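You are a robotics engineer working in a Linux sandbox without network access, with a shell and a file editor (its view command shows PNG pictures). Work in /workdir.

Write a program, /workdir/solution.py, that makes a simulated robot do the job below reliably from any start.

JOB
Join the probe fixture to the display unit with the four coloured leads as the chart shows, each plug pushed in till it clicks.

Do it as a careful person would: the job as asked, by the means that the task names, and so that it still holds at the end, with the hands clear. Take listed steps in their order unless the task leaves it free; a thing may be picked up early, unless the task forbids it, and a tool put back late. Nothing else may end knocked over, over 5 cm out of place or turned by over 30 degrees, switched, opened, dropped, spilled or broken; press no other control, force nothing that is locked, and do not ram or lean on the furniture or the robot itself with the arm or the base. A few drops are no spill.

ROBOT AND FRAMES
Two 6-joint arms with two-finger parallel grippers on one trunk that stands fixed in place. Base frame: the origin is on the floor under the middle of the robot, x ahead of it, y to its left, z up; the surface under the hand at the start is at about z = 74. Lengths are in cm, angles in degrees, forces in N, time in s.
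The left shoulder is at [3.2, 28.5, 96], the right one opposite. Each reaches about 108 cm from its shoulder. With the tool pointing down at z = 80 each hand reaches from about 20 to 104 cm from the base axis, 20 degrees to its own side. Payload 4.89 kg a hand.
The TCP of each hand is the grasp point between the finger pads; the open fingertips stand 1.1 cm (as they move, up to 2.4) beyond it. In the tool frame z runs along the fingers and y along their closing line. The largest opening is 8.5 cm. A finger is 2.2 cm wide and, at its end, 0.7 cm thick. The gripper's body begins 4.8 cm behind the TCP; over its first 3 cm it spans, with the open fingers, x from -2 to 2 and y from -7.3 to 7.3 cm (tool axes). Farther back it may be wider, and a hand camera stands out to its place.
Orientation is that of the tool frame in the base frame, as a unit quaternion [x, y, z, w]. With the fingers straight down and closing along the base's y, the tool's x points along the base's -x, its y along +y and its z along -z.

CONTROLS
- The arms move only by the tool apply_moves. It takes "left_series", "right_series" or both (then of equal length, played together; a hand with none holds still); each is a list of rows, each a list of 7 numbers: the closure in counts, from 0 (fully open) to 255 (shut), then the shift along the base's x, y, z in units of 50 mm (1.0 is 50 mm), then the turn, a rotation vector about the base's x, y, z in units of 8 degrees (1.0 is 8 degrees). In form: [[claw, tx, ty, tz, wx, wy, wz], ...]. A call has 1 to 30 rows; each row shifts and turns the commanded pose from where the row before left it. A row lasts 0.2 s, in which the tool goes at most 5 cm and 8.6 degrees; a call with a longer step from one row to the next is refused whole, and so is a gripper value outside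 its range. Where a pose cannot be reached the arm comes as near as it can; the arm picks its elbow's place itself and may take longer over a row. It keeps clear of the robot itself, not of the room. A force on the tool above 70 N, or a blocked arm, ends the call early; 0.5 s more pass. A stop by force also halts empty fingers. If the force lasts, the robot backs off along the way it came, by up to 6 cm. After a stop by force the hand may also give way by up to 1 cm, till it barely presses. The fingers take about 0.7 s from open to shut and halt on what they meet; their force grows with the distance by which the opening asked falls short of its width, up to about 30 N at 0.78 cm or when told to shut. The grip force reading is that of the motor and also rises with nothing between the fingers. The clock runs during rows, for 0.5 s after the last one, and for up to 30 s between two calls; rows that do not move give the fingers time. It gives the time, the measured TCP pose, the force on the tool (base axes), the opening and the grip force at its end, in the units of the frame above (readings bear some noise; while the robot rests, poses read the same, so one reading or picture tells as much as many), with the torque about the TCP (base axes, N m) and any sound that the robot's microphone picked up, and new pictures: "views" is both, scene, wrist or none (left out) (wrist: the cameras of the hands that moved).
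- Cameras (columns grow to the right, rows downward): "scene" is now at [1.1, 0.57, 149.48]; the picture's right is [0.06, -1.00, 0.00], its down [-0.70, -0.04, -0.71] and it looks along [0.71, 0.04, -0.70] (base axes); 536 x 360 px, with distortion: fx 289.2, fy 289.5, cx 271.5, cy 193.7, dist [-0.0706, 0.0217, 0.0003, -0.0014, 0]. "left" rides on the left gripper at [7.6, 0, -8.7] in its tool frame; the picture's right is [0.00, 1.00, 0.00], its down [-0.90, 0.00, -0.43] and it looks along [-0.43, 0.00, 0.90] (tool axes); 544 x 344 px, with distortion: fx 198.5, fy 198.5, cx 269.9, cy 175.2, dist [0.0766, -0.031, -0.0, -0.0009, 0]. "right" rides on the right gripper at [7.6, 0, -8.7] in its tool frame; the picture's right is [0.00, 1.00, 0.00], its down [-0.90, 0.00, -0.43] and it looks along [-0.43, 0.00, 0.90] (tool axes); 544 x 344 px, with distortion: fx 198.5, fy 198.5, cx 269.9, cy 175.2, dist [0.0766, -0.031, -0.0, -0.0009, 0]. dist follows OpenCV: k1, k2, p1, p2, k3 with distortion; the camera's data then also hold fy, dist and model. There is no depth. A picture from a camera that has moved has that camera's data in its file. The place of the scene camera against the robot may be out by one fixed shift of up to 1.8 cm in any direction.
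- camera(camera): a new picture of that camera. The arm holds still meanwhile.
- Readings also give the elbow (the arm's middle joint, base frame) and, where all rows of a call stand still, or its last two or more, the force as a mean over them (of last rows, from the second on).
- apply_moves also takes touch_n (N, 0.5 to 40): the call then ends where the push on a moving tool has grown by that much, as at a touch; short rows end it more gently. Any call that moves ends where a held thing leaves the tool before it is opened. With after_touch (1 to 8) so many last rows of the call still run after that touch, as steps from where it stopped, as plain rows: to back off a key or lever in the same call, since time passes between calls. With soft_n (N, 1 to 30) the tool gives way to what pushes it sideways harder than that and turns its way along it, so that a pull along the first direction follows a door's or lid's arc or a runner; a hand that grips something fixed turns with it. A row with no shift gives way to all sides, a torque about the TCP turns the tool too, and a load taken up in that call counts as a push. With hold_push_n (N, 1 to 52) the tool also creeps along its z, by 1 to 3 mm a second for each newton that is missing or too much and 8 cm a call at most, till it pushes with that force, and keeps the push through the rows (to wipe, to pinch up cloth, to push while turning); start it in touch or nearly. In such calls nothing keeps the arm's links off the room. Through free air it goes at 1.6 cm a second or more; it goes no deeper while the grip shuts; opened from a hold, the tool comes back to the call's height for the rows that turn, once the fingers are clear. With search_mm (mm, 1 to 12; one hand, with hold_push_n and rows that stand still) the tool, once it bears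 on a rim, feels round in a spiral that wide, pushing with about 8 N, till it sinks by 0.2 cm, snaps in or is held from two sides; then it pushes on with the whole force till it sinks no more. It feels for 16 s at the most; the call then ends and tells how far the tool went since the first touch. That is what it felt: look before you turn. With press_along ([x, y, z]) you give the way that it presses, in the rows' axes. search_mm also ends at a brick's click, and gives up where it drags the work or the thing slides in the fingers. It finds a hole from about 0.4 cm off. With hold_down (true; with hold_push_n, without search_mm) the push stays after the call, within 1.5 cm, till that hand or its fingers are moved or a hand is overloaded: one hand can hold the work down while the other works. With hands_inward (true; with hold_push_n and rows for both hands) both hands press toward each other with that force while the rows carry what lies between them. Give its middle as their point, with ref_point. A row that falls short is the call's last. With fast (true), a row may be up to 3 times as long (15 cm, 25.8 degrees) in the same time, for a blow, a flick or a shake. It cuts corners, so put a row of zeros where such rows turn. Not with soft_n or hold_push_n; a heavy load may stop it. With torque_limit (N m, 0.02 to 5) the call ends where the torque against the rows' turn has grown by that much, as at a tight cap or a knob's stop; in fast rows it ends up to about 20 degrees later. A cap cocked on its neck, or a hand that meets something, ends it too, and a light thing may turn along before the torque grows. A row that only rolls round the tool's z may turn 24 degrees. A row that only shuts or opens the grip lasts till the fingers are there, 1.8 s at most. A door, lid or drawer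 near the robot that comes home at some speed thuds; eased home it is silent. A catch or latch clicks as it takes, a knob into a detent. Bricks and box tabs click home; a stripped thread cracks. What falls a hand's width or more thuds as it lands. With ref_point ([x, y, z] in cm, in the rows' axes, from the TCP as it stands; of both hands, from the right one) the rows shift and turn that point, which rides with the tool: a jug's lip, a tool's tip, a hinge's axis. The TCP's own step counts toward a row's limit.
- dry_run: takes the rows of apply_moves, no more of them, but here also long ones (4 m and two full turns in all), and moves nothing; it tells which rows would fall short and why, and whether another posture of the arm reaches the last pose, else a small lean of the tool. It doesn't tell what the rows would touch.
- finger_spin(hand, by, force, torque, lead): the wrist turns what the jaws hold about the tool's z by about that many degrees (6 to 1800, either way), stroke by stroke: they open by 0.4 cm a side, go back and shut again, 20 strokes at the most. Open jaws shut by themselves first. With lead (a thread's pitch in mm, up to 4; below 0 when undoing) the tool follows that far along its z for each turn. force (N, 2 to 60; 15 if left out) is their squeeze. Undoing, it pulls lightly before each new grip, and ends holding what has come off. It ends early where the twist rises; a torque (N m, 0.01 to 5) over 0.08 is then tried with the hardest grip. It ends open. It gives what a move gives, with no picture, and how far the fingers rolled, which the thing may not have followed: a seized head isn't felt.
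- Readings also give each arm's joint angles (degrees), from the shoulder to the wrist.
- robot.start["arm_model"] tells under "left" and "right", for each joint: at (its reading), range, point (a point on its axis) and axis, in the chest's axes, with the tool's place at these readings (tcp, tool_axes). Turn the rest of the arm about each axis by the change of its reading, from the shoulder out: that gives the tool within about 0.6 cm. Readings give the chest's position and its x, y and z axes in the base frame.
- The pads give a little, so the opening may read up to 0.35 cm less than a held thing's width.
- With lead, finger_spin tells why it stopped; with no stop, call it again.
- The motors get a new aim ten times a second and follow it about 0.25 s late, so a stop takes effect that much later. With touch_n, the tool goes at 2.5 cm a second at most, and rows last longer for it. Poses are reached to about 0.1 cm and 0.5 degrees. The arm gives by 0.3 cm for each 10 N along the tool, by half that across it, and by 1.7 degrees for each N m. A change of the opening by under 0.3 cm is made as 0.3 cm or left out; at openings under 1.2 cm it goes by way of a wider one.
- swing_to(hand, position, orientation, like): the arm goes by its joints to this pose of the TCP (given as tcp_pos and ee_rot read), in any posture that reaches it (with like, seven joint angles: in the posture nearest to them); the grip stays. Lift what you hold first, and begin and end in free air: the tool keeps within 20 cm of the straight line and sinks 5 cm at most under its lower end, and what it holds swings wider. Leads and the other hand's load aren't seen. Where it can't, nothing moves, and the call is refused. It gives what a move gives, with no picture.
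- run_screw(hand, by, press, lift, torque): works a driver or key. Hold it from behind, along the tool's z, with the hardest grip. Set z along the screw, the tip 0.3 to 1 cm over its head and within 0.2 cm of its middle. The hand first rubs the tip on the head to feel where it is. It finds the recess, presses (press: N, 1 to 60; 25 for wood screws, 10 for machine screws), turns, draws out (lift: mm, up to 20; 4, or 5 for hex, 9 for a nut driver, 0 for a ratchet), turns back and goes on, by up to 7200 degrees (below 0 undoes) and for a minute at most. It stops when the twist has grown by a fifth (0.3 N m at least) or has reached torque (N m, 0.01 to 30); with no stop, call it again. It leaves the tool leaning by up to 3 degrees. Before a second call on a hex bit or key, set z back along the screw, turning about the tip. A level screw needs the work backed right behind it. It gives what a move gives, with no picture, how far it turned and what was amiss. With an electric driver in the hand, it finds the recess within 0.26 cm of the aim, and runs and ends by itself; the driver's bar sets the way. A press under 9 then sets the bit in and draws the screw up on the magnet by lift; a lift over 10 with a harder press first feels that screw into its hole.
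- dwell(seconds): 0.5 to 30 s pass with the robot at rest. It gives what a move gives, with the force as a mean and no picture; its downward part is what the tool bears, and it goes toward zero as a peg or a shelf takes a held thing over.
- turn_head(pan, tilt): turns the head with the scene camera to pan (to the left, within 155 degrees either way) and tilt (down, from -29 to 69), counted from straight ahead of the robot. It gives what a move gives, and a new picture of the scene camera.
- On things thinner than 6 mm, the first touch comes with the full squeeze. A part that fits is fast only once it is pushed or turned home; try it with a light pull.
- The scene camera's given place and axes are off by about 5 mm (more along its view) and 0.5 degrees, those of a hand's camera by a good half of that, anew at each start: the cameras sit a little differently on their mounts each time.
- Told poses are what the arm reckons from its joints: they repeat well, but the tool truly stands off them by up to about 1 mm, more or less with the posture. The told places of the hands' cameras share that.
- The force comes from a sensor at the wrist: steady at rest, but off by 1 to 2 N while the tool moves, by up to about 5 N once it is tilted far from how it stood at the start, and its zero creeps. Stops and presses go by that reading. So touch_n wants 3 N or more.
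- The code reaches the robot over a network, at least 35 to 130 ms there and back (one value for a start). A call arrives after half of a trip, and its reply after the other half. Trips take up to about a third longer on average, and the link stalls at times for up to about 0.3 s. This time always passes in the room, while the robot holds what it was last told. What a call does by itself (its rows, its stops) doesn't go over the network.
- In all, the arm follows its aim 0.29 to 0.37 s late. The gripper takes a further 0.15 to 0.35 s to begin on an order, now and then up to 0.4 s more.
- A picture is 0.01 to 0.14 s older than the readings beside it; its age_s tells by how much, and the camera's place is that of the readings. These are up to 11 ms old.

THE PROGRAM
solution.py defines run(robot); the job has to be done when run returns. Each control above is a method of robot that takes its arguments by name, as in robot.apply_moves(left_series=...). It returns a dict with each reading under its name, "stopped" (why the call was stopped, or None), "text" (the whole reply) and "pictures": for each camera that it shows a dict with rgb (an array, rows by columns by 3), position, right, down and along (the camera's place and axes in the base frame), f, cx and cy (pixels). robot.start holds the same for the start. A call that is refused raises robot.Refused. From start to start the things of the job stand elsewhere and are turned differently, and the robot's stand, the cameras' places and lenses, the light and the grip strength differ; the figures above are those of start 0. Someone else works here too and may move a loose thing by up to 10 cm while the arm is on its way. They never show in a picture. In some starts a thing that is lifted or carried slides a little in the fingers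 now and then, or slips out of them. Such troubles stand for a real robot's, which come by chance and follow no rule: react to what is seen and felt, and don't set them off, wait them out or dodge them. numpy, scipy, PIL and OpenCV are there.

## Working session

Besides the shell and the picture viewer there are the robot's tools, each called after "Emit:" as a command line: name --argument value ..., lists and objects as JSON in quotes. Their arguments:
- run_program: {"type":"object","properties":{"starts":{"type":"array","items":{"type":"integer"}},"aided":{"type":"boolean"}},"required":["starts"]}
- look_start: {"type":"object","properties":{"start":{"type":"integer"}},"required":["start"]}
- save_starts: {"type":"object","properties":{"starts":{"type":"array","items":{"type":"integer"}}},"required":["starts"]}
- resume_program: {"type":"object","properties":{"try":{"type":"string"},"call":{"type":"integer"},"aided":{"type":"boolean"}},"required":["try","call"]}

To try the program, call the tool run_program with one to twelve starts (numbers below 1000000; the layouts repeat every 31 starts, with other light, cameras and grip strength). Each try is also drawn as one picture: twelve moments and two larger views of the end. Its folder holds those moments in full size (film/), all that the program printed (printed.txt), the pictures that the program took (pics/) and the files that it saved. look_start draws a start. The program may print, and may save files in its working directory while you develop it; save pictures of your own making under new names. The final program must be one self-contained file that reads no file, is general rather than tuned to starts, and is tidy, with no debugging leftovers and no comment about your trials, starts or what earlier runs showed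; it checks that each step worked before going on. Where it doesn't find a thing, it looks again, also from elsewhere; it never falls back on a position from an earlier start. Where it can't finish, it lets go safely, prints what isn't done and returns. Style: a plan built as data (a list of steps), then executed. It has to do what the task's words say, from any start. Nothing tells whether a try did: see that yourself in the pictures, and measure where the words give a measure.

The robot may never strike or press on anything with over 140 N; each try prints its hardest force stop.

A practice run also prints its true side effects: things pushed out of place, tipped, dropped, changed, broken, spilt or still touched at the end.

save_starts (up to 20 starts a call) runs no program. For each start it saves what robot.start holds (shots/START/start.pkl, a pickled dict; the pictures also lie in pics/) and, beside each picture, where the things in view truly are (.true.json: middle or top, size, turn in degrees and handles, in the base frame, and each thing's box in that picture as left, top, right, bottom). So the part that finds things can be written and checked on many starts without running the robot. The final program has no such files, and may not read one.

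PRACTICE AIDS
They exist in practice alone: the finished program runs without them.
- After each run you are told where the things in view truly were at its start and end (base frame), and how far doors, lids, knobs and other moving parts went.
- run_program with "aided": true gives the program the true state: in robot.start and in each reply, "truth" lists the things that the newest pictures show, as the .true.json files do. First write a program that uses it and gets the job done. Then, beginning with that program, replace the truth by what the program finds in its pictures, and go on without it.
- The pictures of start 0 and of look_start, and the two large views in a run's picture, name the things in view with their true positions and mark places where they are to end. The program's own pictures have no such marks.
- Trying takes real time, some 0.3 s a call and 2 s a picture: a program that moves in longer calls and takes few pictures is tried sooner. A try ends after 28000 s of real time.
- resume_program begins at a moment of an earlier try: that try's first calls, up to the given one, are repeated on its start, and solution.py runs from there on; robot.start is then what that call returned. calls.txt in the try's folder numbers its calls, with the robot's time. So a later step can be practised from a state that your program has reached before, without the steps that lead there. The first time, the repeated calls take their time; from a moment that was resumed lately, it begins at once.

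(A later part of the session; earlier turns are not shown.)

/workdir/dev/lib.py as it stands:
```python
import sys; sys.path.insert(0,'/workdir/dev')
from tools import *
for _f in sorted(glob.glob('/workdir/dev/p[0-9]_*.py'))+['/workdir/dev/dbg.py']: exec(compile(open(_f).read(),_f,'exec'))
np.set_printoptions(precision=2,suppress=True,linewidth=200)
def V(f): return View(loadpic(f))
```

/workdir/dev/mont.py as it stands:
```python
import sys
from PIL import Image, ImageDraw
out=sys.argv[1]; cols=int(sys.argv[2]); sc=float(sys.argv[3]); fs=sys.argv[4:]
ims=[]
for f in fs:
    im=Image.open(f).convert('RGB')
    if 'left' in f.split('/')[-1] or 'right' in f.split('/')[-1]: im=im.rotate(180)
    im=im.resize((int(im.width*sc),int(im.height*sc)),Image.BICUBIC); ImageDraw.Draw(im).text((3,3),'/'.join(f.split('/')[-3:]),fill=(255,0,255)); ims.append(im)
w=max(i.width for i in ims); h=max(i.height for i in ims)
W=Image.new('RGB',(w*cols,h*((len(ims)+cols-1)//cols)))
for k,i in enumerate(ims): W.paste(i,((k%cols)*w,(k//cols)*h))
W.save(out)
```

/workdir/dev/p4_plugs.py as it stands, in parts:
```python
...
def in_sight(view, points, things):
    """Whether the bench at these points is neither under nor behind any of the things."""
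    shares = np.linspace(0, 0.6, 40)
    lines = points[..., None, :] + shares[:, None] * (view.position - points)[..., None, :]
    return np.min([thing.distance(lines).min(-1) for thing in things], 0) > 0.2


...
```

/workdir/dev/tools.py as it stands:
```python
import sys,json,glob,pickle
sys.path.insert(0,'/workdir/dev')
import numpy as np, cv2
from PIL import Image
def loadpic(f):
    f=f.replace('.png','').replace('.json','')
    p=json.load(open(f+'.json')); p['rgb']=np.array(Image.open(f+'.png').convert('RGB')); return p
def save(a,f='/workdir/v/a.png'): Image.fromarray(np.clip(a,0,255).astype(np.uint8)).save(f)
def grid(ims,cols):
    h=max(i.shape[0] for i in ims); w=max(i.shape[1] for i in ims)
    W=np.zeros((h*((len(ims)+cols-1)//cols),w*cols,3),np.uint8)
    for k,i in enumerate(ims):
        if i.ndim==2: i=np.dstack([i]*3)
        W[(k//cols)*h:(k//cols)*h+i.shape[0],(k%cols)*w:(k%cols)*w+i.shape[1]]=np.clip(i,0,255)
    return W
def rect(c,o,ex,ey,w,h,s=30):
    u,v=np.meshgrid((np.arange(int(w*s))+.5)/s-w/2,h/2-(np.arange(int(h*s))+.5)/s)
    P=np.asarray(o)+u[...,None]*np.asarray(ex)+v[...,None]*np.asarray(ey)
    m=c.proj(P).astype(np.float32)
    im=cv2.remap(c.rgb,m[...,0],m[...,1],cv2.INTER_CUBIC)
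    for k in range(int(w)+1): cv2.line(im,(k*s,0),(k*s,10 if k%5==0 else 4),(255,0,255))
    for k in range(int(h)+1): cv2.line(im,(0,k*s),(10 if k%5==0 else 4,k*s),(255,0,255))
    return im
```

```bash
cd /workdir; nproc; for s in 3 12 14; do ls -l --time-style=full-iso runs/010_start$s/pics/*.png | awk '{print $7,$9}' | sed -n '1p;4p;$p'; ls -l --time-style=full-iso runs/010_start$s/*.txt | awk '{print $7,$9}'; done; for s in 3 12 14; do echo == $s; grep -v "dry\|  unit\|look \|   fit\|stopped in row\|locate\|hover\|plugs\|snap" runs/010_start$s/log.txt | awk '!/push/ || /\(0, 0\)/' | cut -c1-150 | tail -n +8 | awk -v s=$s 's!=3 || $1>266' | head -60; done
```

```text
2
00:00:00.000000000 runs/010_start3/pics/000_left.png
00:00:00.000000000 runs/010_start3/pics/002_scene.png
00:00:00.000000000 runs/010_start3/pics/577_right.png
00:00:00.000000000 runs/010_start3/calls.txt
22:12:58.848515057 runs/010_start3/log.txt
22:14:04.667304534 runs/010_start3/printed.txt
00:00:00.000000000 runs/010_start12/pics/000_left.png
00:00:00.000000000 runs/010_start12/pics/002_scene.png
00:00:00.000000000 runs/010_start12/pics/668_right.png
00:00:00.000000000 runs/010_start12/calls.txt
22:17:12.459311398 runs/010_start12/log.txt
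22:17:37.555312315 runs/010_start12/printed.txt
00:00:00.000000000 runs/010_start14/pics/000_left.png
00:00:00.000000000 runs/010_start14/pics/002_scene.png
00:00:00.000000000 runs/010_start14/pics/980_right.png
00:00:00.000000000 runs/010_start14/calls.txt
23:02:42.871411192 runs/010_start14/log.txt
23:03:13.959412328 runs/010_start14/printed.txt
== 3
 266.9 c128 p186 TROUBLE the blue plug did not go into its socket
 298.1 c142 p206 take left False Pose([73.12 16.39 74.99] h-7.2 l20.6 r0.4) 1.40 [3.  2.4 5.5]
 305.9 c146 p212 take right False Pose([ 73.26 -18.65  74.74] h-1.8 l19.8 r-0.3) 1.40 [-1.  -0.5  1.3]
 314.5 c148 p215 grip left [-0.21 -0.03  0.22] -0.74 0.11 true ([0.14, 0.03, -0.17], 82)
 314.5 c148 p215 hole [array([-5.52092073e-06, -1.93301648e-02,  4.82202202e-03])]
 318.3 c150 p217 push left blue (0, 0) 9 -1.47 [0.2 0.  0.3] 1.40
 366.3 c187 p254 TROUBLE the blue plug did not go into its socket
 396.1 c200 p271 take left True Pose([71.78 15.57 74.92] h-4.1 l19.8 r-0.3) 1.40 [ 1.  -0.1  2. ]
 404.3 c204 p277 take right False Pose([ 73.33 -18.36  74.69] h-0.3 l19.5 r-0.4) 1.40 [-0.8  0.1  1.3]
 413.1 c206 p280 grip left [-1.   -0.08  1.07] -2.78 0.22 true ([0.28, 0.02, -0.05], 81)
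 413.1 c206 p280 hole [array([ 4.28862095e-06, -6.60372714e-03,  2.94974511e-02])]
 417.1 c209 p283 TROUBLE the left hand did not reach its pose
 445.8 c222 p300 take left True Pose([73.58 16.64 75.01] h4.3 l20.2 r0.4) 1.40 [1.9 1.2 3.5]
 453.5 c226 p306 take right False Pose([ 73.77 -18.57  74.75] h-2.9 l20.5 r0.1) 1.40 [-1.  -0.6  0. ]
 461.9 c228 p309 grip left [-2.23 -0.02  1.86] -7.80 0.30 true ([0.74, -0.02, -0.16], 83)
 461.9 c228 p309 hole [array([-6.11466959e-06, -1.13693869e-02,  1.82477752e-02])]
 466.3 c231 p312 TROUBLE the left hand did not reach its pose
 496.4 c244 p329 take left False Pose([61.06 29.06 74.75] h85.3 l20.0 r0.2) 1.40 [ 1.2  0.6 -0.6]
 504.9 c248 p335 take right False Pose([ 66.24 -27.15  74.72] h-62.9 l20.2 r-0.2) 1.40 [-1.8 -0.3 -0.5]
 520.6 c250 p338 grip left [-0.39 -0.03  0.68] 0.46 0.27 true ([0.59, -0.02, -0.07], 90)
 520.6 c250 p338 hole [array([ 2.07627490e-06, -6.58479039e-02,  6.87350165e-02])]
 523.9 c252 p340 push left green (0, 0) 9 -1.93 [ 0.3 -0.8  0.3] 1.40
 564.5 c289 p377 TROUBLE the green plug did not go into its socket
 595.2 c302 p394 take left False Pose([69.9  11.03 74.72] h21.1 l20.1 r0.2) 1.40 [0.8 0.3 0.1]
 603.4 c306 p400 take right False Pose([ 73.13 -22.48  74.76] h6.4 l19.9 r0.2) 1.40 [-0.5  0.1  0.5]
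 613.2 c308 p403 grip left [-1.31 -0.12  1.31] -4.42 0.28 true ([0.65, -0.01, -0.06], 90)
 613.2 c308 p403 hole [array([-2.49662742e-06, -9.32327693e-02,  6.89115183e-02])]
 617.3 c311 p406 TROUBLE the left hand did not reach its pose
 647.3 c324 p423 take left False Pose([71.96 12.64 74.72] h30.0 l19.9 r0.0) 1.40 [0.8 0.3 0.3]
 655.2 c328 p429 take right False Pose([ 73.22 -22.42  74.78] h2.2 l19.7 r0.2) 1.40 [-0.8 -0.5  0.2]
 664.5 c330 p432 grip left [ 0.6  -0.03  0.02] 6.71 0.26 true ([0.56, 0.02, -0.05], 90)
 664.5 c330 p432 hole []
 668.7 c332 p434 push left green (0, 0) 9 -0.49 [ 0.6  0.  -0.5] 1.40
 671.5 c333 p435 push left green (0, 0) 26 -0.09 [-2.8  0.3 -0.7] 1.40
 768.4 c383 p485 TROUBLE the green plug did not go into its socket
 800.3 c396 p502 take left False Pose([70.92 10.83 74.7 ] h20.5 l20.3 r0.2) 1.40 [ 1.3 -0.4 -0.2]
 808.4 c400 p508 take right False Pose([ 73.17 -22.18  74.71] h2.2 l20.1 r-0.0) 1.40 [-1.3 -0.1  0.6]
 817.8 c402 p511 grip left [-1.5  -0.12  1.48] -6.04 0.26 true ([0.58, 0.06, 0.05], 90)
 817.8 c402 p511 hole []
 821.9 c405 p514 TROUBLE the left hand did not reach its pose
== 12
  48.7 c21 p52 TROUBLE no room to take the red plug
  65.3 c28 p63 take left False Pose([73.61 49.87 74.73] h99.0 l20.1 r-0.1) 1.48 [-0.6  0.1  0.8]
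  65.3 c28 p63 TROUBLE no room to take the red plug
  82.2 c35 p74 take left False Pose([73.62 49.81 74.76] h99.2 l20.1 r-0.1) 1.48 [-0.9 -0.1  1.2]
  82.2 c35 p74 TROUBLE no room to take the red plug
  98.5 c42 p85 take left False Pose([73.52 49.93 74.76] h99.1 l20.0 r0.2) 1.48 [-0.6  0.7  0.4]
  98.5 c42 p85 TROUBLE no room to take the red plug
 115.0 c49 p96 take left False Pose([62.03 35.76 74.74] h87.0 l20.0 r-0.1) 1.48 [-0.8  0.3  1.2]
 124.6 c53 p102 take right False Pose([ 59.24 -22.3   74.71] h-92.8 l20.0 r-0.1) 1.48 [ 1.1 -0.9  0. ]
 141.1 c55 p105 grip left [ 0.74  0.06 -0.24] 2.71 0.06 true ([0.46, 0.01, 0.02], 90)
 141.1 c55 p105 hole [array([1.00258500e-06, 8.52777176e-03, 9.42839180e-03])]
 145.3 c57 p107 push left yellow (0, 0) 9 -0.63 [-4.3 -0.1  0.7] 1.48
 148.6 c58 p108 push left yellow (0, 0) 26 0.63 [-21.3  -1.3   1.1] 1.48
 163.9 c63 p114 grip right [ 0.8   0.06 -0.08] 3.41 0.14 true ([0.45, 0.03, -0.03], 90)
 163.9 c63 p114 hole [array([ 4.60813628e-06,  2.42758054e-02, -7.80724496e-04])]
 167.8 c65 p116 push right yellow (0, 0) 9 -0.80 [ 0.  -2.2  0.3] 1.48
 171.4 c66 p117 push right yellow (0, 0) 26 0.60 [-18.9  -2.8   1.6] 1.48
 189.8 c75 p130 take left False Pose([78.76 29.86 74.66] h85.1 l20.1 r-0.2) 1.40 [-0.5  0.1  1. ]
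 199.1 c79 p136 take right False Pose([ 74.31 -28.02  74.75] h-94.1 l19.8 r0.1) 1.40 [ 1.3 -0.9  0.4]
 210.5 c81 p139 grip left [0.64 0.07 0.11] 8.52 0.18 true ([0.56, 0.06, 0.03], 90)
 210.5 c81 p139 hole [array([ 5.22730191e-06, -1.22332246e-02,  2.14042290e-02])]
 214.8 c83 p141 push left blue (0, 0) 9 -1.02 [-1.2  0.4 -0.2] 1.40
 289.1 c128 p186 TROUBLE the blue plug did not go into its socket
 319.1 c141 p203 take left False Pose([82.1  17.44 74.68] h-15.2 l20.0 r-0.2) 1.40 [-0.4 -0.4 -0.3]
 326.9 c145 p209 take right False Pose([ 78.31 -14.04  74.75] h-3.7 l19.8 r-0.3) 1.40 [ 0.5 -0.2  1.6]
 335.4 c147 p212 grip left [0.57 0.1  0.15] 6.88 0.22 true ([0.54, -0.0, 0.03], 90)
 335.4 c147 p212 hole [array([-6.25793171e-07,  9.23413430e-04, -7.07324402e-03])]
 339.5 c149 p214 push left blue (0, 0) 9 -1.17 [-2.8 -0.2 -0.3] 1.40
 397.6 c187 p252 TROUBLE the blue plug did not go into its socket
 427.1 c200 p269 take left False Pose([81.94 17.04 74.73] h3.0 l20.2 r0.0) 1.40 [-0.1 -0.3 -0.4]
 435.1 c204 p275 take right False Pose([ 78.19 -13.94  74.74] h-0.7 l20.1 r0.2) 1.40 [ 0.6 -1.3  2.7]
 443.7 c206 p278 grip left [0.57 0.11 0.18] 8.71 0.19 true ([0.61, 0.09, -0.04], 90)
 443.7 c206 p278 hole [array([1.96087462e-06, 2.36211670e-03, 2.84970974e-02])]
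 447.8 c208 p280 push left blue (0, 0) 9 -1.18 [-1.6 -0.3 -0.6] 1.37
 505.9 c246 p318 TROUBLE the blue plug did not go into its socket
 535.7 c259 p335 take left False Pose([81.98 16.9  74.7 ] h2.9 l19.9 r-0.0) 1.40 [-0.3 -0.6  0.3]
 543.6 c263 p341 take right False Pose([ 78.02 -13.96  74.74] h-0.6 l20.1 r-0.1) 1.40 [0.2 0.3 1.4]
 552.2 c265 p344 grip left [0.38 0.1  0.33] 8.89 0.19 true ([0.58, 0.01, 0.0], 90)
 552.2 c265 p344 hole [array([-6.68521863e-08,  6.53405242e-03, -6.85541370e-03])]
 556.1 c267 p346 push left blue (0, 0) 9 -1.33 [-1.8 -0.5 -0.4] 1.40
 609.0 c304 p383 TROUBLE the blue plug did not go into its socket
 639.0 c317 p400 take left False Pose([69.09 38.34 74.73] h81.3 l20.1 r-0.1) 1.48 [-1.  -0.1  0.8]
 647.8 c321 p406 take right False Pose([ 67.85 -19.26  74.7 ] h-86.0 l19.9 r0.3) 1.48 [ 0.5 -0.4  1.5]
 665.7 c323 p409 grip left [ 0.77  0.07 -0.21] 3.15 0.19 true ([0.49, 0.0, 0.0], 90)
 665.7 c323 p409 hole [array([ 4.22469949e-06, -4.19501106e-03, -1.81067524e-02])]
 669.8 c325 p411 push left green (0, 0) 9 -0.61 [-3.  -1.4 -0.6] 1.48
 673.1 c326 p412 push left green (0, 0) 26 0.50 [-24.2  -0.1   0.6] 1.48
 688.5 c331 p418 grip right [-1.07 -0.12  1.51] -15.07 0.17 true ([0.45, 0.01, -0.01], 90)
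 688.5 c331 p418 hole [array([3.47382728e-06, 2.06748166e-01, 3.53223812e-02])]
 692.9 c334 p421 push right green (0, 0) 9 -1.68 [0.7 0.  1.6] 1.40
 741.0 c372 p459 TROUBLE the green plug did not go into its socket
 760.2 c381 p472 take right False Pose([78.86 -4.9  74.72] h8.0 l20.4 r0.1) 1.40 [-0.3 -0.6  3.3]
 767.5 c383 p475 grip right [0.13 0.42 0.74] -12.06 0.16 true ([0.34, 0.02, -0.0], 91)
 767.5 c383 p475 hole [array([-3.21453974e-06,  3.10494056e-01,  2.90972278e-01])]
 772.1 c385 p477 push right green (0, 0) 9 -1.02 [-0.8  1.   1. ] 1.40
 881.5 c442 p534 TROUBLE the green plug did not go into its socket
 899.8 c451 p547 take right False Pose([79.69 -5.2  74.77] h2.7 l19.7 r0.2) 1.40 [0.4 0.4 0.8]
 907.0 c453 p550 grip right [ 1.26  0.07 -0.45] 7.70 0.35 true ([0.35, 0.07, -0.06], 91)
 907.0 c453 p550 TROUBLE the green plug has slid in the fingers
 926.1 c462 p563 take right False Pose([77.54 -4.9  74.76] h8.6 l20.1 r-0.4) 1.40 [-0.3  0.6  2.4]
== 14
  58.3 c25 p59 take right False Pose([ 71.44 -13.09  74.69] h-93.5 l20.1 r-0.1) 1.41 [1.  0.2 1.3]
  69.9 c27 p62 grip left [ 0.81  0.03 -0.22] 4.49 0.10 true ([0.39, 0.02, -0.08], 90)
  69.9 c27 p62 hole [array([6.37320787e-06, 4.12140840e-03, 9.82855687e-03])]
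  74.0 c29 p64 push left red (0, 0) 9 -0.53 [-4.   0.2  0.5] 1.41
  77.1 c30 p65 push left red (0, 0) 26 0.63 [-20.8  -4.6  -0.5] 1.41
  89.0 c35 p71 grip right [ 0.99 -0.03 -0.23] 4.27 0.19 true ([0.46, 0.02, 0.02], 90)
  89.0 c35 p71 hole [array([ 1.13640068e-06, -1.15487693e-02,  1.82775410e-02])]
  93.0 c37 p73 push right red (0, 0) 9 -0.61 [ 0.2  0.9 -0.2] 1.41
  95.8 c38 p74 push right red (0, 0) 26 -0.02 [-2.2  0.6 -0.3] 1.41
 121.7 c51 p91 take left False Pose([62.76 35.58 74.78] h92.7 l19.9 r-0.1) 1.48 [ 0.9 -1.5  1.5]
 130.6 c55 p97 take right False Pose([ 67.53 -22.45  74.72] h-85.3 l20.1 r-0.0) 1.48 [1.2 0.  1.2]
 144.1 c57 p100 grip left [ 0.63  0.04 -0.09] 3.54 0.07 true ([0.47, -0.03, -0.03], 90)
 144.1 c57 p100 hole [array([ 6.49795246e-06, -1.00819885e-02,  8.00667403e-04])]
 148.2 c59 p102 push left yellow (0, 0) 9 -0.62 [-4.6 -2.7  0.6] 1.48
 151.3 c60 p103 push left yellow (0, 0) 26 0.46 [-22.3  -5.6   1.1] 1.48
 166.6 c65 p109 grip right [ 0.66 -0.04 -0.18] 2.91 0.07 true ([0.41, 0.01, -0.03], 90)
 166.6 c65 p109 hole [array([-5.26322730e-06,  3.03010541e-02, -6.69378696e-03])]
 170.7 c67 p111 push right yellow (0, 0) 9 -0.61 [-1.9  2.3 -1.9] 1.48
 173.7 c68 p112 push right yellow (0, 0) 26 0.63 [-21.4   2.6   1.3] 1.41
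 287.9 c127 p171 TROUBLE the yellow plug did not go into its socket
 308.3 c136 p184 take right False Pose([74.46  9.17 74.74] h4.9 l19.6 r0.1) 1.41 [0.  0.8 0.7]
 317.0 c138 p187 grip right [ 0.89 -0.   -0.23] -1.65 0.08 true ([0.42, -0.06, 0.05], 85)
 317.0 c138 p187 hole []
 321.1 c140 p189 push right yellow (0, 0) 9 -0.53 [0.4 1.7 0.6] 1.41
 324.1 c141 p190 push right yellow (0, 0) 26 0.66 [-17.7  -0.2   1.5] 1.41
 442.2 c203 p252 TROUBLE the yellow plug did not go into its socket
 461.9 c212 p265 take right False Pose([76.64  9.13 74.73] h5.0 l20.3 r-0.3) 1.41 [0.1 1.9 1. ]
 469.8 c214 p268 grip right [ 0.95 -0.   -0.27] 0.64 0.09 true ([0.47, 0.03, 0.04], 87)
 469.8 c214 p268 hole []
 473.9 c216 p270 push right yellow (0, 0) 9 -0.51 [0.5 1.5 0. ] 1.37
 477.0 c217 p271 push right yellow (0, 0) 26 0.84 [-12.2  -0.1   1.8] 1.41
 594.3 c279 p333 TROUBLE the yellow plug did not go into its socket
 613.9 c288 p346 take right False Pose([76.63  9.08 74.75] h5.1 l19.8 r0.0) 1.41 [-0.5  1.5  0.6]
 621.9 c290 p349 grip right [ 0.88 -0.   -0.28] 0.34 0.06 true ([0.4, -0.05, -0.02], 87)
 621.9 c290 p349 hole []
 626.0 c292 p351 push right yellow (0, 0) 9 -0.50 [0.1 1.6 0.6] 1.41
 629.1 c293 p352 push right yellow (0, 0) 26 0.81 [-15.8  -0.8   2.6] 1.41
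 746.9 c355 p414 TROUBLE the yellow plug did not go into its socket
 767.2 c364 p427 take left False Pose([81.86 44.68 74.79] h90.6 l20.3 r-0.4) 1.41 [ 0.2 -1.8  1.9]
 776.1 c368 p433 take right False Pose([ 82.13 -13.37  74.73] h-89.6 l20.0 r-0.1) 1.41 [ 1.  -0.2  1.3]
 796.5 c371 p437 grip left [ 0.71  0.02 -0.04] 6.75 0.16 true ([0.51, 0.02, -0.07], 91)
 796.5 c371 p437 hole [array([1.55643376e-06, 1.03575078e-02, 1.65998467e-02])]
 800.5 c373 p439 push left blue (0, 0) 9 -0.97 [-0.7 -0.4  0.3] 1.41
 802.7 c374 p440 push left blue (0, 0) 26 -0.95 [-5.2 -0.5  1.2] 1.41
 892.2 c423 p489 TROUBLE the blue plug did not go into its socket
 921.1 c436 p506 take left False Pose([78.14 22.7  74.76] h9.7 l20.2 r0.0) 1.48 [ 0.1 -0.5  1.5]
 929.4 c440 p512 take right False Pose([ 79.71 -16.79  74.67] h-63.9 l20.0 r-0.0) 1.41 [1.2 0.4 1. ]
 937.8 c442 p515 grip left [-5.77  0.14  3.64] 113.43 0.58 true ([0.28, -0.0, 0.42], 72)
 937.8 c442 p515 TROUBLE the blue plug has slid in the fingers
 967.7 c455 p532 take left False Pose([78.25 22.66 74.72] h11.8 l19.9 r-0.4) 1.48 [-0.1 -0.2  0.7]
 976.1 c459 p538 take right False Pose([ 79.52 -16.98  74.7 ] h-65.9 l20.2 r0.0) 1.41 [1.5 0.6 2. ]
 984.6 c461 p541 grip left [-5.5   0.15  3.44] 108.72 0.57 true ([0.15, 0.05, 0.45], 71)
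 984.6 c461 p541 TROUBLE the blue plug has slid in the fingers
1013.0 c474 p558 take left False Pose([78.27 22.8  74.79] h14.8 l20.3 r0.3) 1.48 [ 0.  -0.3  1.1]
1021.4 c478 p564 take right False Pose([ 79.62 -17.41  74.76] h-64.9 l19.9 r0.1) 1.41 [0.8 0.4 1.2]
1029.7 c480 p567 grip left [-4.33  0.09  2.63] 99.72 0.50 true ([0.1, 0.0, 0.37], 71)
1029.7 c480 p567 TROUBLE the blue plug has slid in the fingers
1058.2 c493 p584 take left False Pose([75.84 54.32 74.66] h81.4 l20.1 r-0.3) 1.48 [ 0.7 -1.2  2.3]
1066.8 c497 p590 take right False Pose([66.91 -2.44 74.77] h-81.7 l20.0 r-0.1) 1.48 [0.6 0.1 1.7]
1087.6 c499 p593 grip left [0.53 0.09 0.06] 3.05 0.21 true ([0.39, -0.01, 0.07], 90)
```

```bash
cd /workdir; grep "TRUE" runs/010_start14/log.txt runs/010_start12/log.txt| cut -c1-160; awk '$1>88 && $1<100 || $1>165 && $1<215' runs/010_start14/log.txt | cut -c1-140; tail -3 runs/010_start14/printed.txt | cut -c1-300; ls runs/010_start14/film
```

```text
runs/010_start14/log.txt:  38.1 c16 p44 TRUE fixture [88.16 25.92 74.  ] 21.00 err [-0.15  0.06  0.03] -0.35
runs/010_start14/log.txt:  38.1 c16 p44 TRUE display [87.   2.5 74. ] 0.00 err [-0.07  0.01  0.03] 0.11
runs/010_start14/log.txt:  38.1 c16 p44 TRUE chart [ 91.03 -30.76  74.  ] -11.00 err [1.63 0.4  0.  ] 0.60
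runs/010_start12/log.txt:  36.7 c16 p43 TRUE fixture [93.82 19.9  74.  ] 4.00 err [-0.11  0.05 -0.07] -0.51
runs/010_start12/log.txt:  36.7 c16 p43 TRUE display [87.  -2.5 74. ] 0.00 err [ 0.03 -0.01  0.07] -0.04
runs/010_start12/log.txt:  36.7 c16 p43 TRUE chart [ 94.44 -31.78  74.  ] -30.00 err [-0.89 -1.35  0.  ] -0.80
  89.0 c35 p71    fit red [ 0.58 -0.06 -0.27 -0.09  4.11 -0.59] 0.19 1.04
  89.0 c35 p71 grip right [ 0.99 -0.03 -0.23] 4.27 0.19 true ([0.46, 0.02, 0.02], 90)
  89.0 c35 p71 hole [array([ 1.13640068e-06, -1.15487693e-02,  1.82775410e-02])]
  93.0 c37 p73 push right red (0, 0) 9 -0.61 [ 0.2  0.9 -0.2] 1.41
  95.8 c38 p74    | stopped in row 11 (right hand): the force on the tool changed by as much as was asked; the commanded pose now lies on th
  95.8 c38 p74 push right red (0, 0) 26 -0.02 [-2.2  0.6 -0.3] 1.41
 166.6 c65 p109    fit yellow [ 0.31 -0.01 -0.21  0.29  3.27 -0.39] 0.07 1.02
 166.6 c65 p109 grip right [ 0.66 -0.04 -0.18] 2.91 0.07 true ([0.41, 0.01, -0.03], 90)
 166.6 c65 p109 hole [array([-5.26322730e-06,  3.03010541e-02, -6.69378696e-03])]
 170.7 c67 p111 push right yellow (0, 0) 9 -0.61 [-1.9  2.3 -1.9] 1.48
 173.7 c68 p112 push right yellow (0, 0) 26 0.63 [-21.4   2.6   1.3] 1.41
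 180.3 c72 p116 push right yellow (0, -0.3) 9 -0.56 [-0.2  0.9 -0.2] 1.44
 182.9 c73 p117    | stopped in row 11 (right hand): the force on the tool changed by as much as was asked; the commanded pose now lies on t
 182.9 c73 p117 push right yellow (0, -0.3) 26 -0.11 [-0.1  0.8  0.3] 1.41
 188.0 c76 p120 push right yellow (0, 0.3) 9 -0.47 [-0.8  1.5  0.4] 1.41
 190.6 c77 p121    | stopped in row 11 (right hand): the force on the tool changed by as much as was asked; the commanded pose now lies on t
 190.6 c77 p121 push right yellow (0, 0.3) 26 0.17 [-1.9  1.7  0.6] 1.41
 195.9 c80 p124 push right yellow (0.27, 0.15) 9 -0.52 [-0.3  1.2  0.3] 1.41
 199.0 c81 p125    | stopped in row 12 (right hand): the force on the tool changed by as much as was asked; the commanded pose now lies on t
 199.0 c81 p125 push right yellow (0.27, 0.15) 26 0.42 [-1.6  0.7  0. ] 1.41
 204.2 c84 p128 push right yellow (-0.27, 0.15) 9 -0.53 [0.  1.1 0.3] 1.41
 207.3 c85 p129 push right yellow (-0.27, 0.15) 26 0.67 [-17.6   1.2   1.8] 1.41
 213.8 c89 p133 push right yellow (0.27, -0.15) 9 -0.49 [-0.5  0.7 -0.5] 1.41
4 seated
00_0s.png
01_44s.png
02_101s.png
03_167s.png
04_256s.png
05_393s.png
06_613s.png
07_797s.png
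08_982s.png
09_1147s.png
10_1417s.png
11_1703s.png
```

View /workdir/runs/010_start14/film.png

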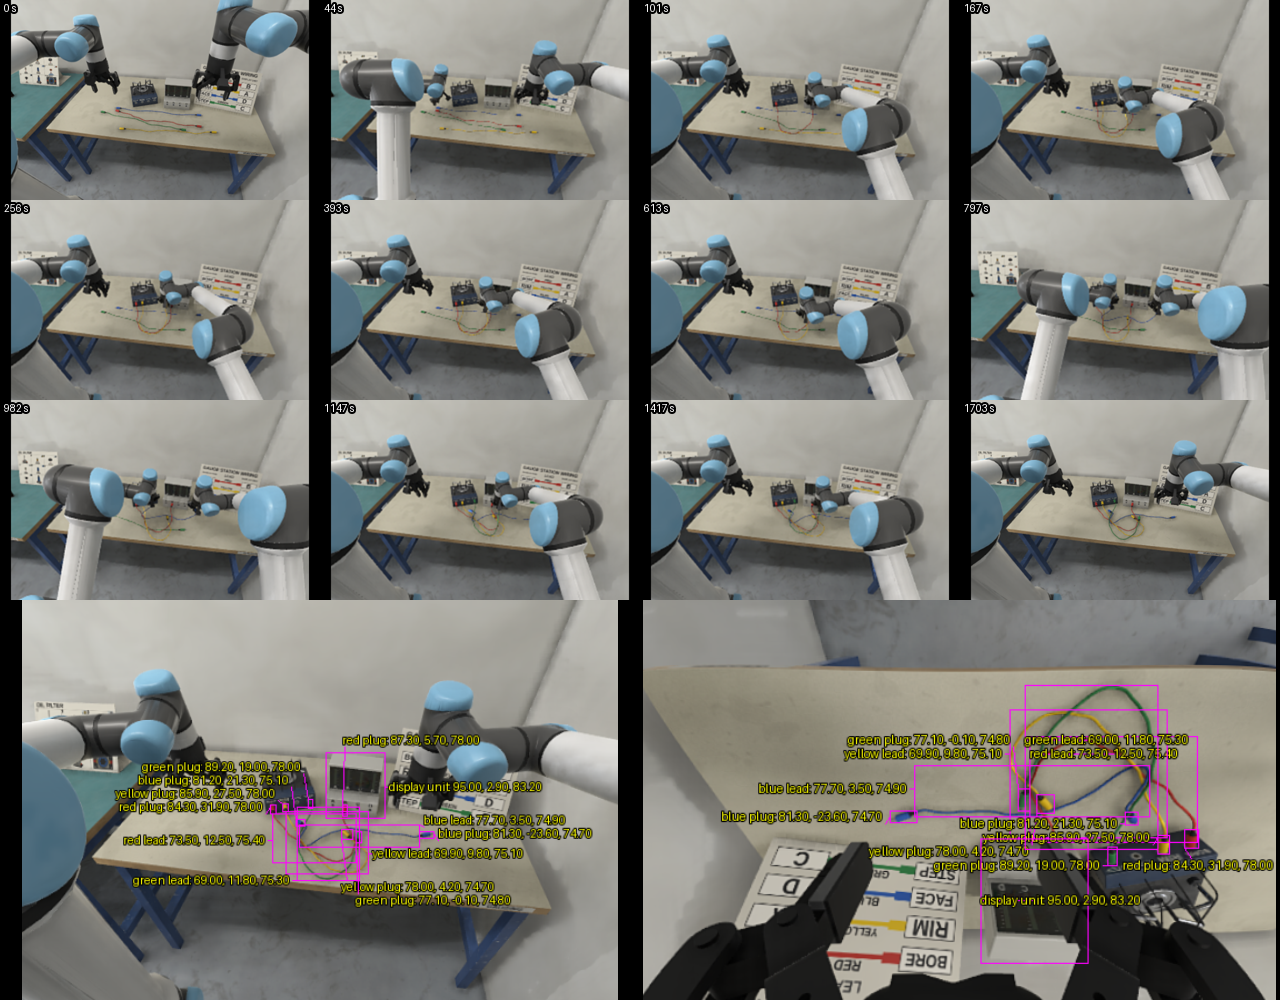

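```bash
cd /workdir; awk '$1>99 && $1<112 || $1>213 && $1<250' runs/010_start14/log.txt | cut -c1-110; grep -c "heard" runs/010_start*/log.txt; grep -h "heard" runs/010_start*/log.txt | cut -d'|' -f2 | sort | uniq -c; awk '$1>1080' runs/010_start14/log.txt | grep "grip\|hole\|heard\|TROUBLE" | cut -c1-130 | head -12; python dev/mont.py v/a.png 3 1.0 runs/010_start14/pics/07[12]_right.png runs/010_start14/pics/1[01]?_right.png runs/010_start14/pics/18?_right.png 2>&1 | tail -1; ls runs/010_start14/pics/*.png | sed 's/.*\///' | tr '\n' ' ' | cut -c1-900
```

```text
 100.8 c41 p77 push right red (0, -0.3) 9 -0.49 [-2.4  3.3  1.7] 1.41
 103.9 c42 p78    | heard: snap
 103.9 c42 p78 push right red (0, -0.3) 26 0.73 [-19.    0.    1.1] 1.41
 213.8 c89 p133 push right yellow (0.27, -0.15) 9 -0.49 [-0.5  0.7 -0.5] 1.41
 216.9 c90 p134 push right yellow (0.27, -0.15) 26 0.77 [-16.1  -1.6   2.5] 1.41
 223.4 c94 p138 push right yellow (-0.27, -0.15) 9 -0.56 [-1.1  1.   0.1] 1.41
 226.5 c95 p139 push right yellow (-0.27, -0.15) 26 0.75 [-15.5  -1.7   2.5] 1.41
 233.0 c99 p143 push right yellow (0, -0.6) 9 -0.55 [-0.6  1.4 -0.1] 1.41
 236.1 c100 p144 push right yellow (0, -0.6) 26 0.77 [-15.3  -0.8   2.1] 1.41
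 242.8 c104 p148 push right yellow (0, 0.6) 9 -0.49 [-0.4  0.5 -0.2] 1.41
 245.9 c105 p149 push right yellow (0, 0.6) 26 0.76 [-15.4  -1.6   2.6] 1.41
runs/010_start12/log.txt:3
runs/010_start14/log.txt:4
runs/010_start3/log.txt:2
      9  heard: snap
1087.6 c499 p593 grip left [0.53 0.09 0.06] 3.05 0.21 true ([0.39, -0.01, 0.07], 90)
1087.6 c499 p593 hole [array([-3.45350648e-06,  9.31112216e-03,  2.78675731e-02])]
1094.8 c502 p596    | heard: snap
1111.0 c507 p602 grip right [ 1.12 -0.01 -0.34] 6.25 0.27 true ([0.45, 0.01, -0.01], 90)
1111.0 c507 p602 hole []
1233.9 c571 p666 TROUBLE the green plug did not go into its socket
1261.5 c582 p682 grip right [ 0.76 -0.   -0.29] -5.69 0.21 true ([0.41, 0.03, -0.06], 82)
1261.5 c582 p682 hole []
1386.0 c647 p747 TROUBLE the green plug did not go into its socket
1413.2 c658 p763 grip right [ 0.75 -0.02 -0.24] -1.08 0.22 true ([0.29, 0.01, 0.04], 85)
1413.2 c658 p763 hole []
1539.2 c723 p828 TROUBLE the green plug did not go into its socket
FileNotFoundError: [Errno 2] No such file or directory: 'runs/010_start14/pics/07[12]_right.png'
000_left.png 000_right.png 000_scene.png 002_scene.png 006_left.png 009_left.png 012_left.png 016_left.png 019_left.png 022_left.png 027_right.png 031_right.png 034_right.png 037_right.png 042_right.png 045_right.png 050_right.png 052_left.png 053_right.png 057_left.png 064_right.png 072_left.png 084_right.png 100_left.png 101_right.png 105_left.png 112_right.png 119_left.png 130_right.png 208_left.png 209_right.png 213_right.png 220_right.png 297_left.png 298_right.png 301_right.png 308_right.png 383_left.png 384_right.png 387_right.png 394_right.png 469_left.png 470_right.png 473_left.png 479_right.png 487_left.png 551_left.png 552_right.png 555_left.png 561_right.png 568_left.png 578_left.png 579_right.png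 582_left.png 588_right.png 595_left.png 605_left.png 606_right.png 609_left.png 615_right.png 621_left.png 632_left.png 633_right.png 636_left.png 642_right.png 648_left.png 658_rig
```

```bash
cd /workdir; cat > dev/t5.py <<'E'
from lib import *
# in-hand pictures: those whose tool is at socket height
out=[]
for s in (3,12,14):
    run=f'/workdir/runs/010_start{s}'
    L=[l for l in open(run+'/log.txt') if ' grip ' in l]
    fs=[]
    for f in sorted(glob.glob(run+'/pics/*.png'),key=lambda f:int(f.split('/')[-1].split('_')[0])):
        if 'scene' in f: continue
        p=json.load(open(f[:-3]+'json'))
        if abs(p['position'][2]-85.6)<1.6 and abs(p['along'][2]+0.70)<0.15 and int(f.split('/')[-1].split('_')[0])>55: fs.append(f)
    print(s,len(L),len(fs))
    out+=list(zip(fs,L))
pickle.dump(out,open('/workdir/v/inhand.pkl','wb'))
ims=[]
for f,l in out[:40]:
    im=np.array(Image.open(f).convert('RGB').rotate(180))[80:200,235:315]
    im=cv2.resize(im,None,fx=2,fy=2,interpolation=cv2.INTER_CUBIC); cv2.putText(im,l.split('true')[1].strip().replace(' ','').strip('(['),(0,12),0,0.36,(255,0,255)); ims.append(im)
save(grid(ims,10))
E
cd dev; python t5.py; cat ../runs/010_start3/pics/*_left.json | head -c 600
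```

```text
3 10 10
12 11 11
14 16 16
{"position": [43.79, 22.18, 129.2], "right": [0.0018, 1.0, 0.0005], "down": [0.9025, -0.0018, 0.4307], "along": [0.4307, -0.0003, -0.9025], "f": 198.5, "cx": 269.9, "cy": 175.2, "fy": 198.5, "dist": [0.0766, -0.031, -0.0, -0.0009, 0], "model": "radial", "age_s": 0.045}{"position": [58.77, 10.2, 98.12], "right": [-0.394, 0.9191, 0.002], "down": [0.5858, 0.2494, 0.7711], "along": [0.7083, 0.305, -0.6367], "f": 198.5, "cx": 269.9, "cy": 175.2, "fy": 198.5, "dist": [0.0766, -0.031, -0.0, -0.0009, 0], "model": "radial", "age_s": 0.043}{"position": [63.68, 11.06, 87.26], "right": [-0.3949, 0.9188, 0
```

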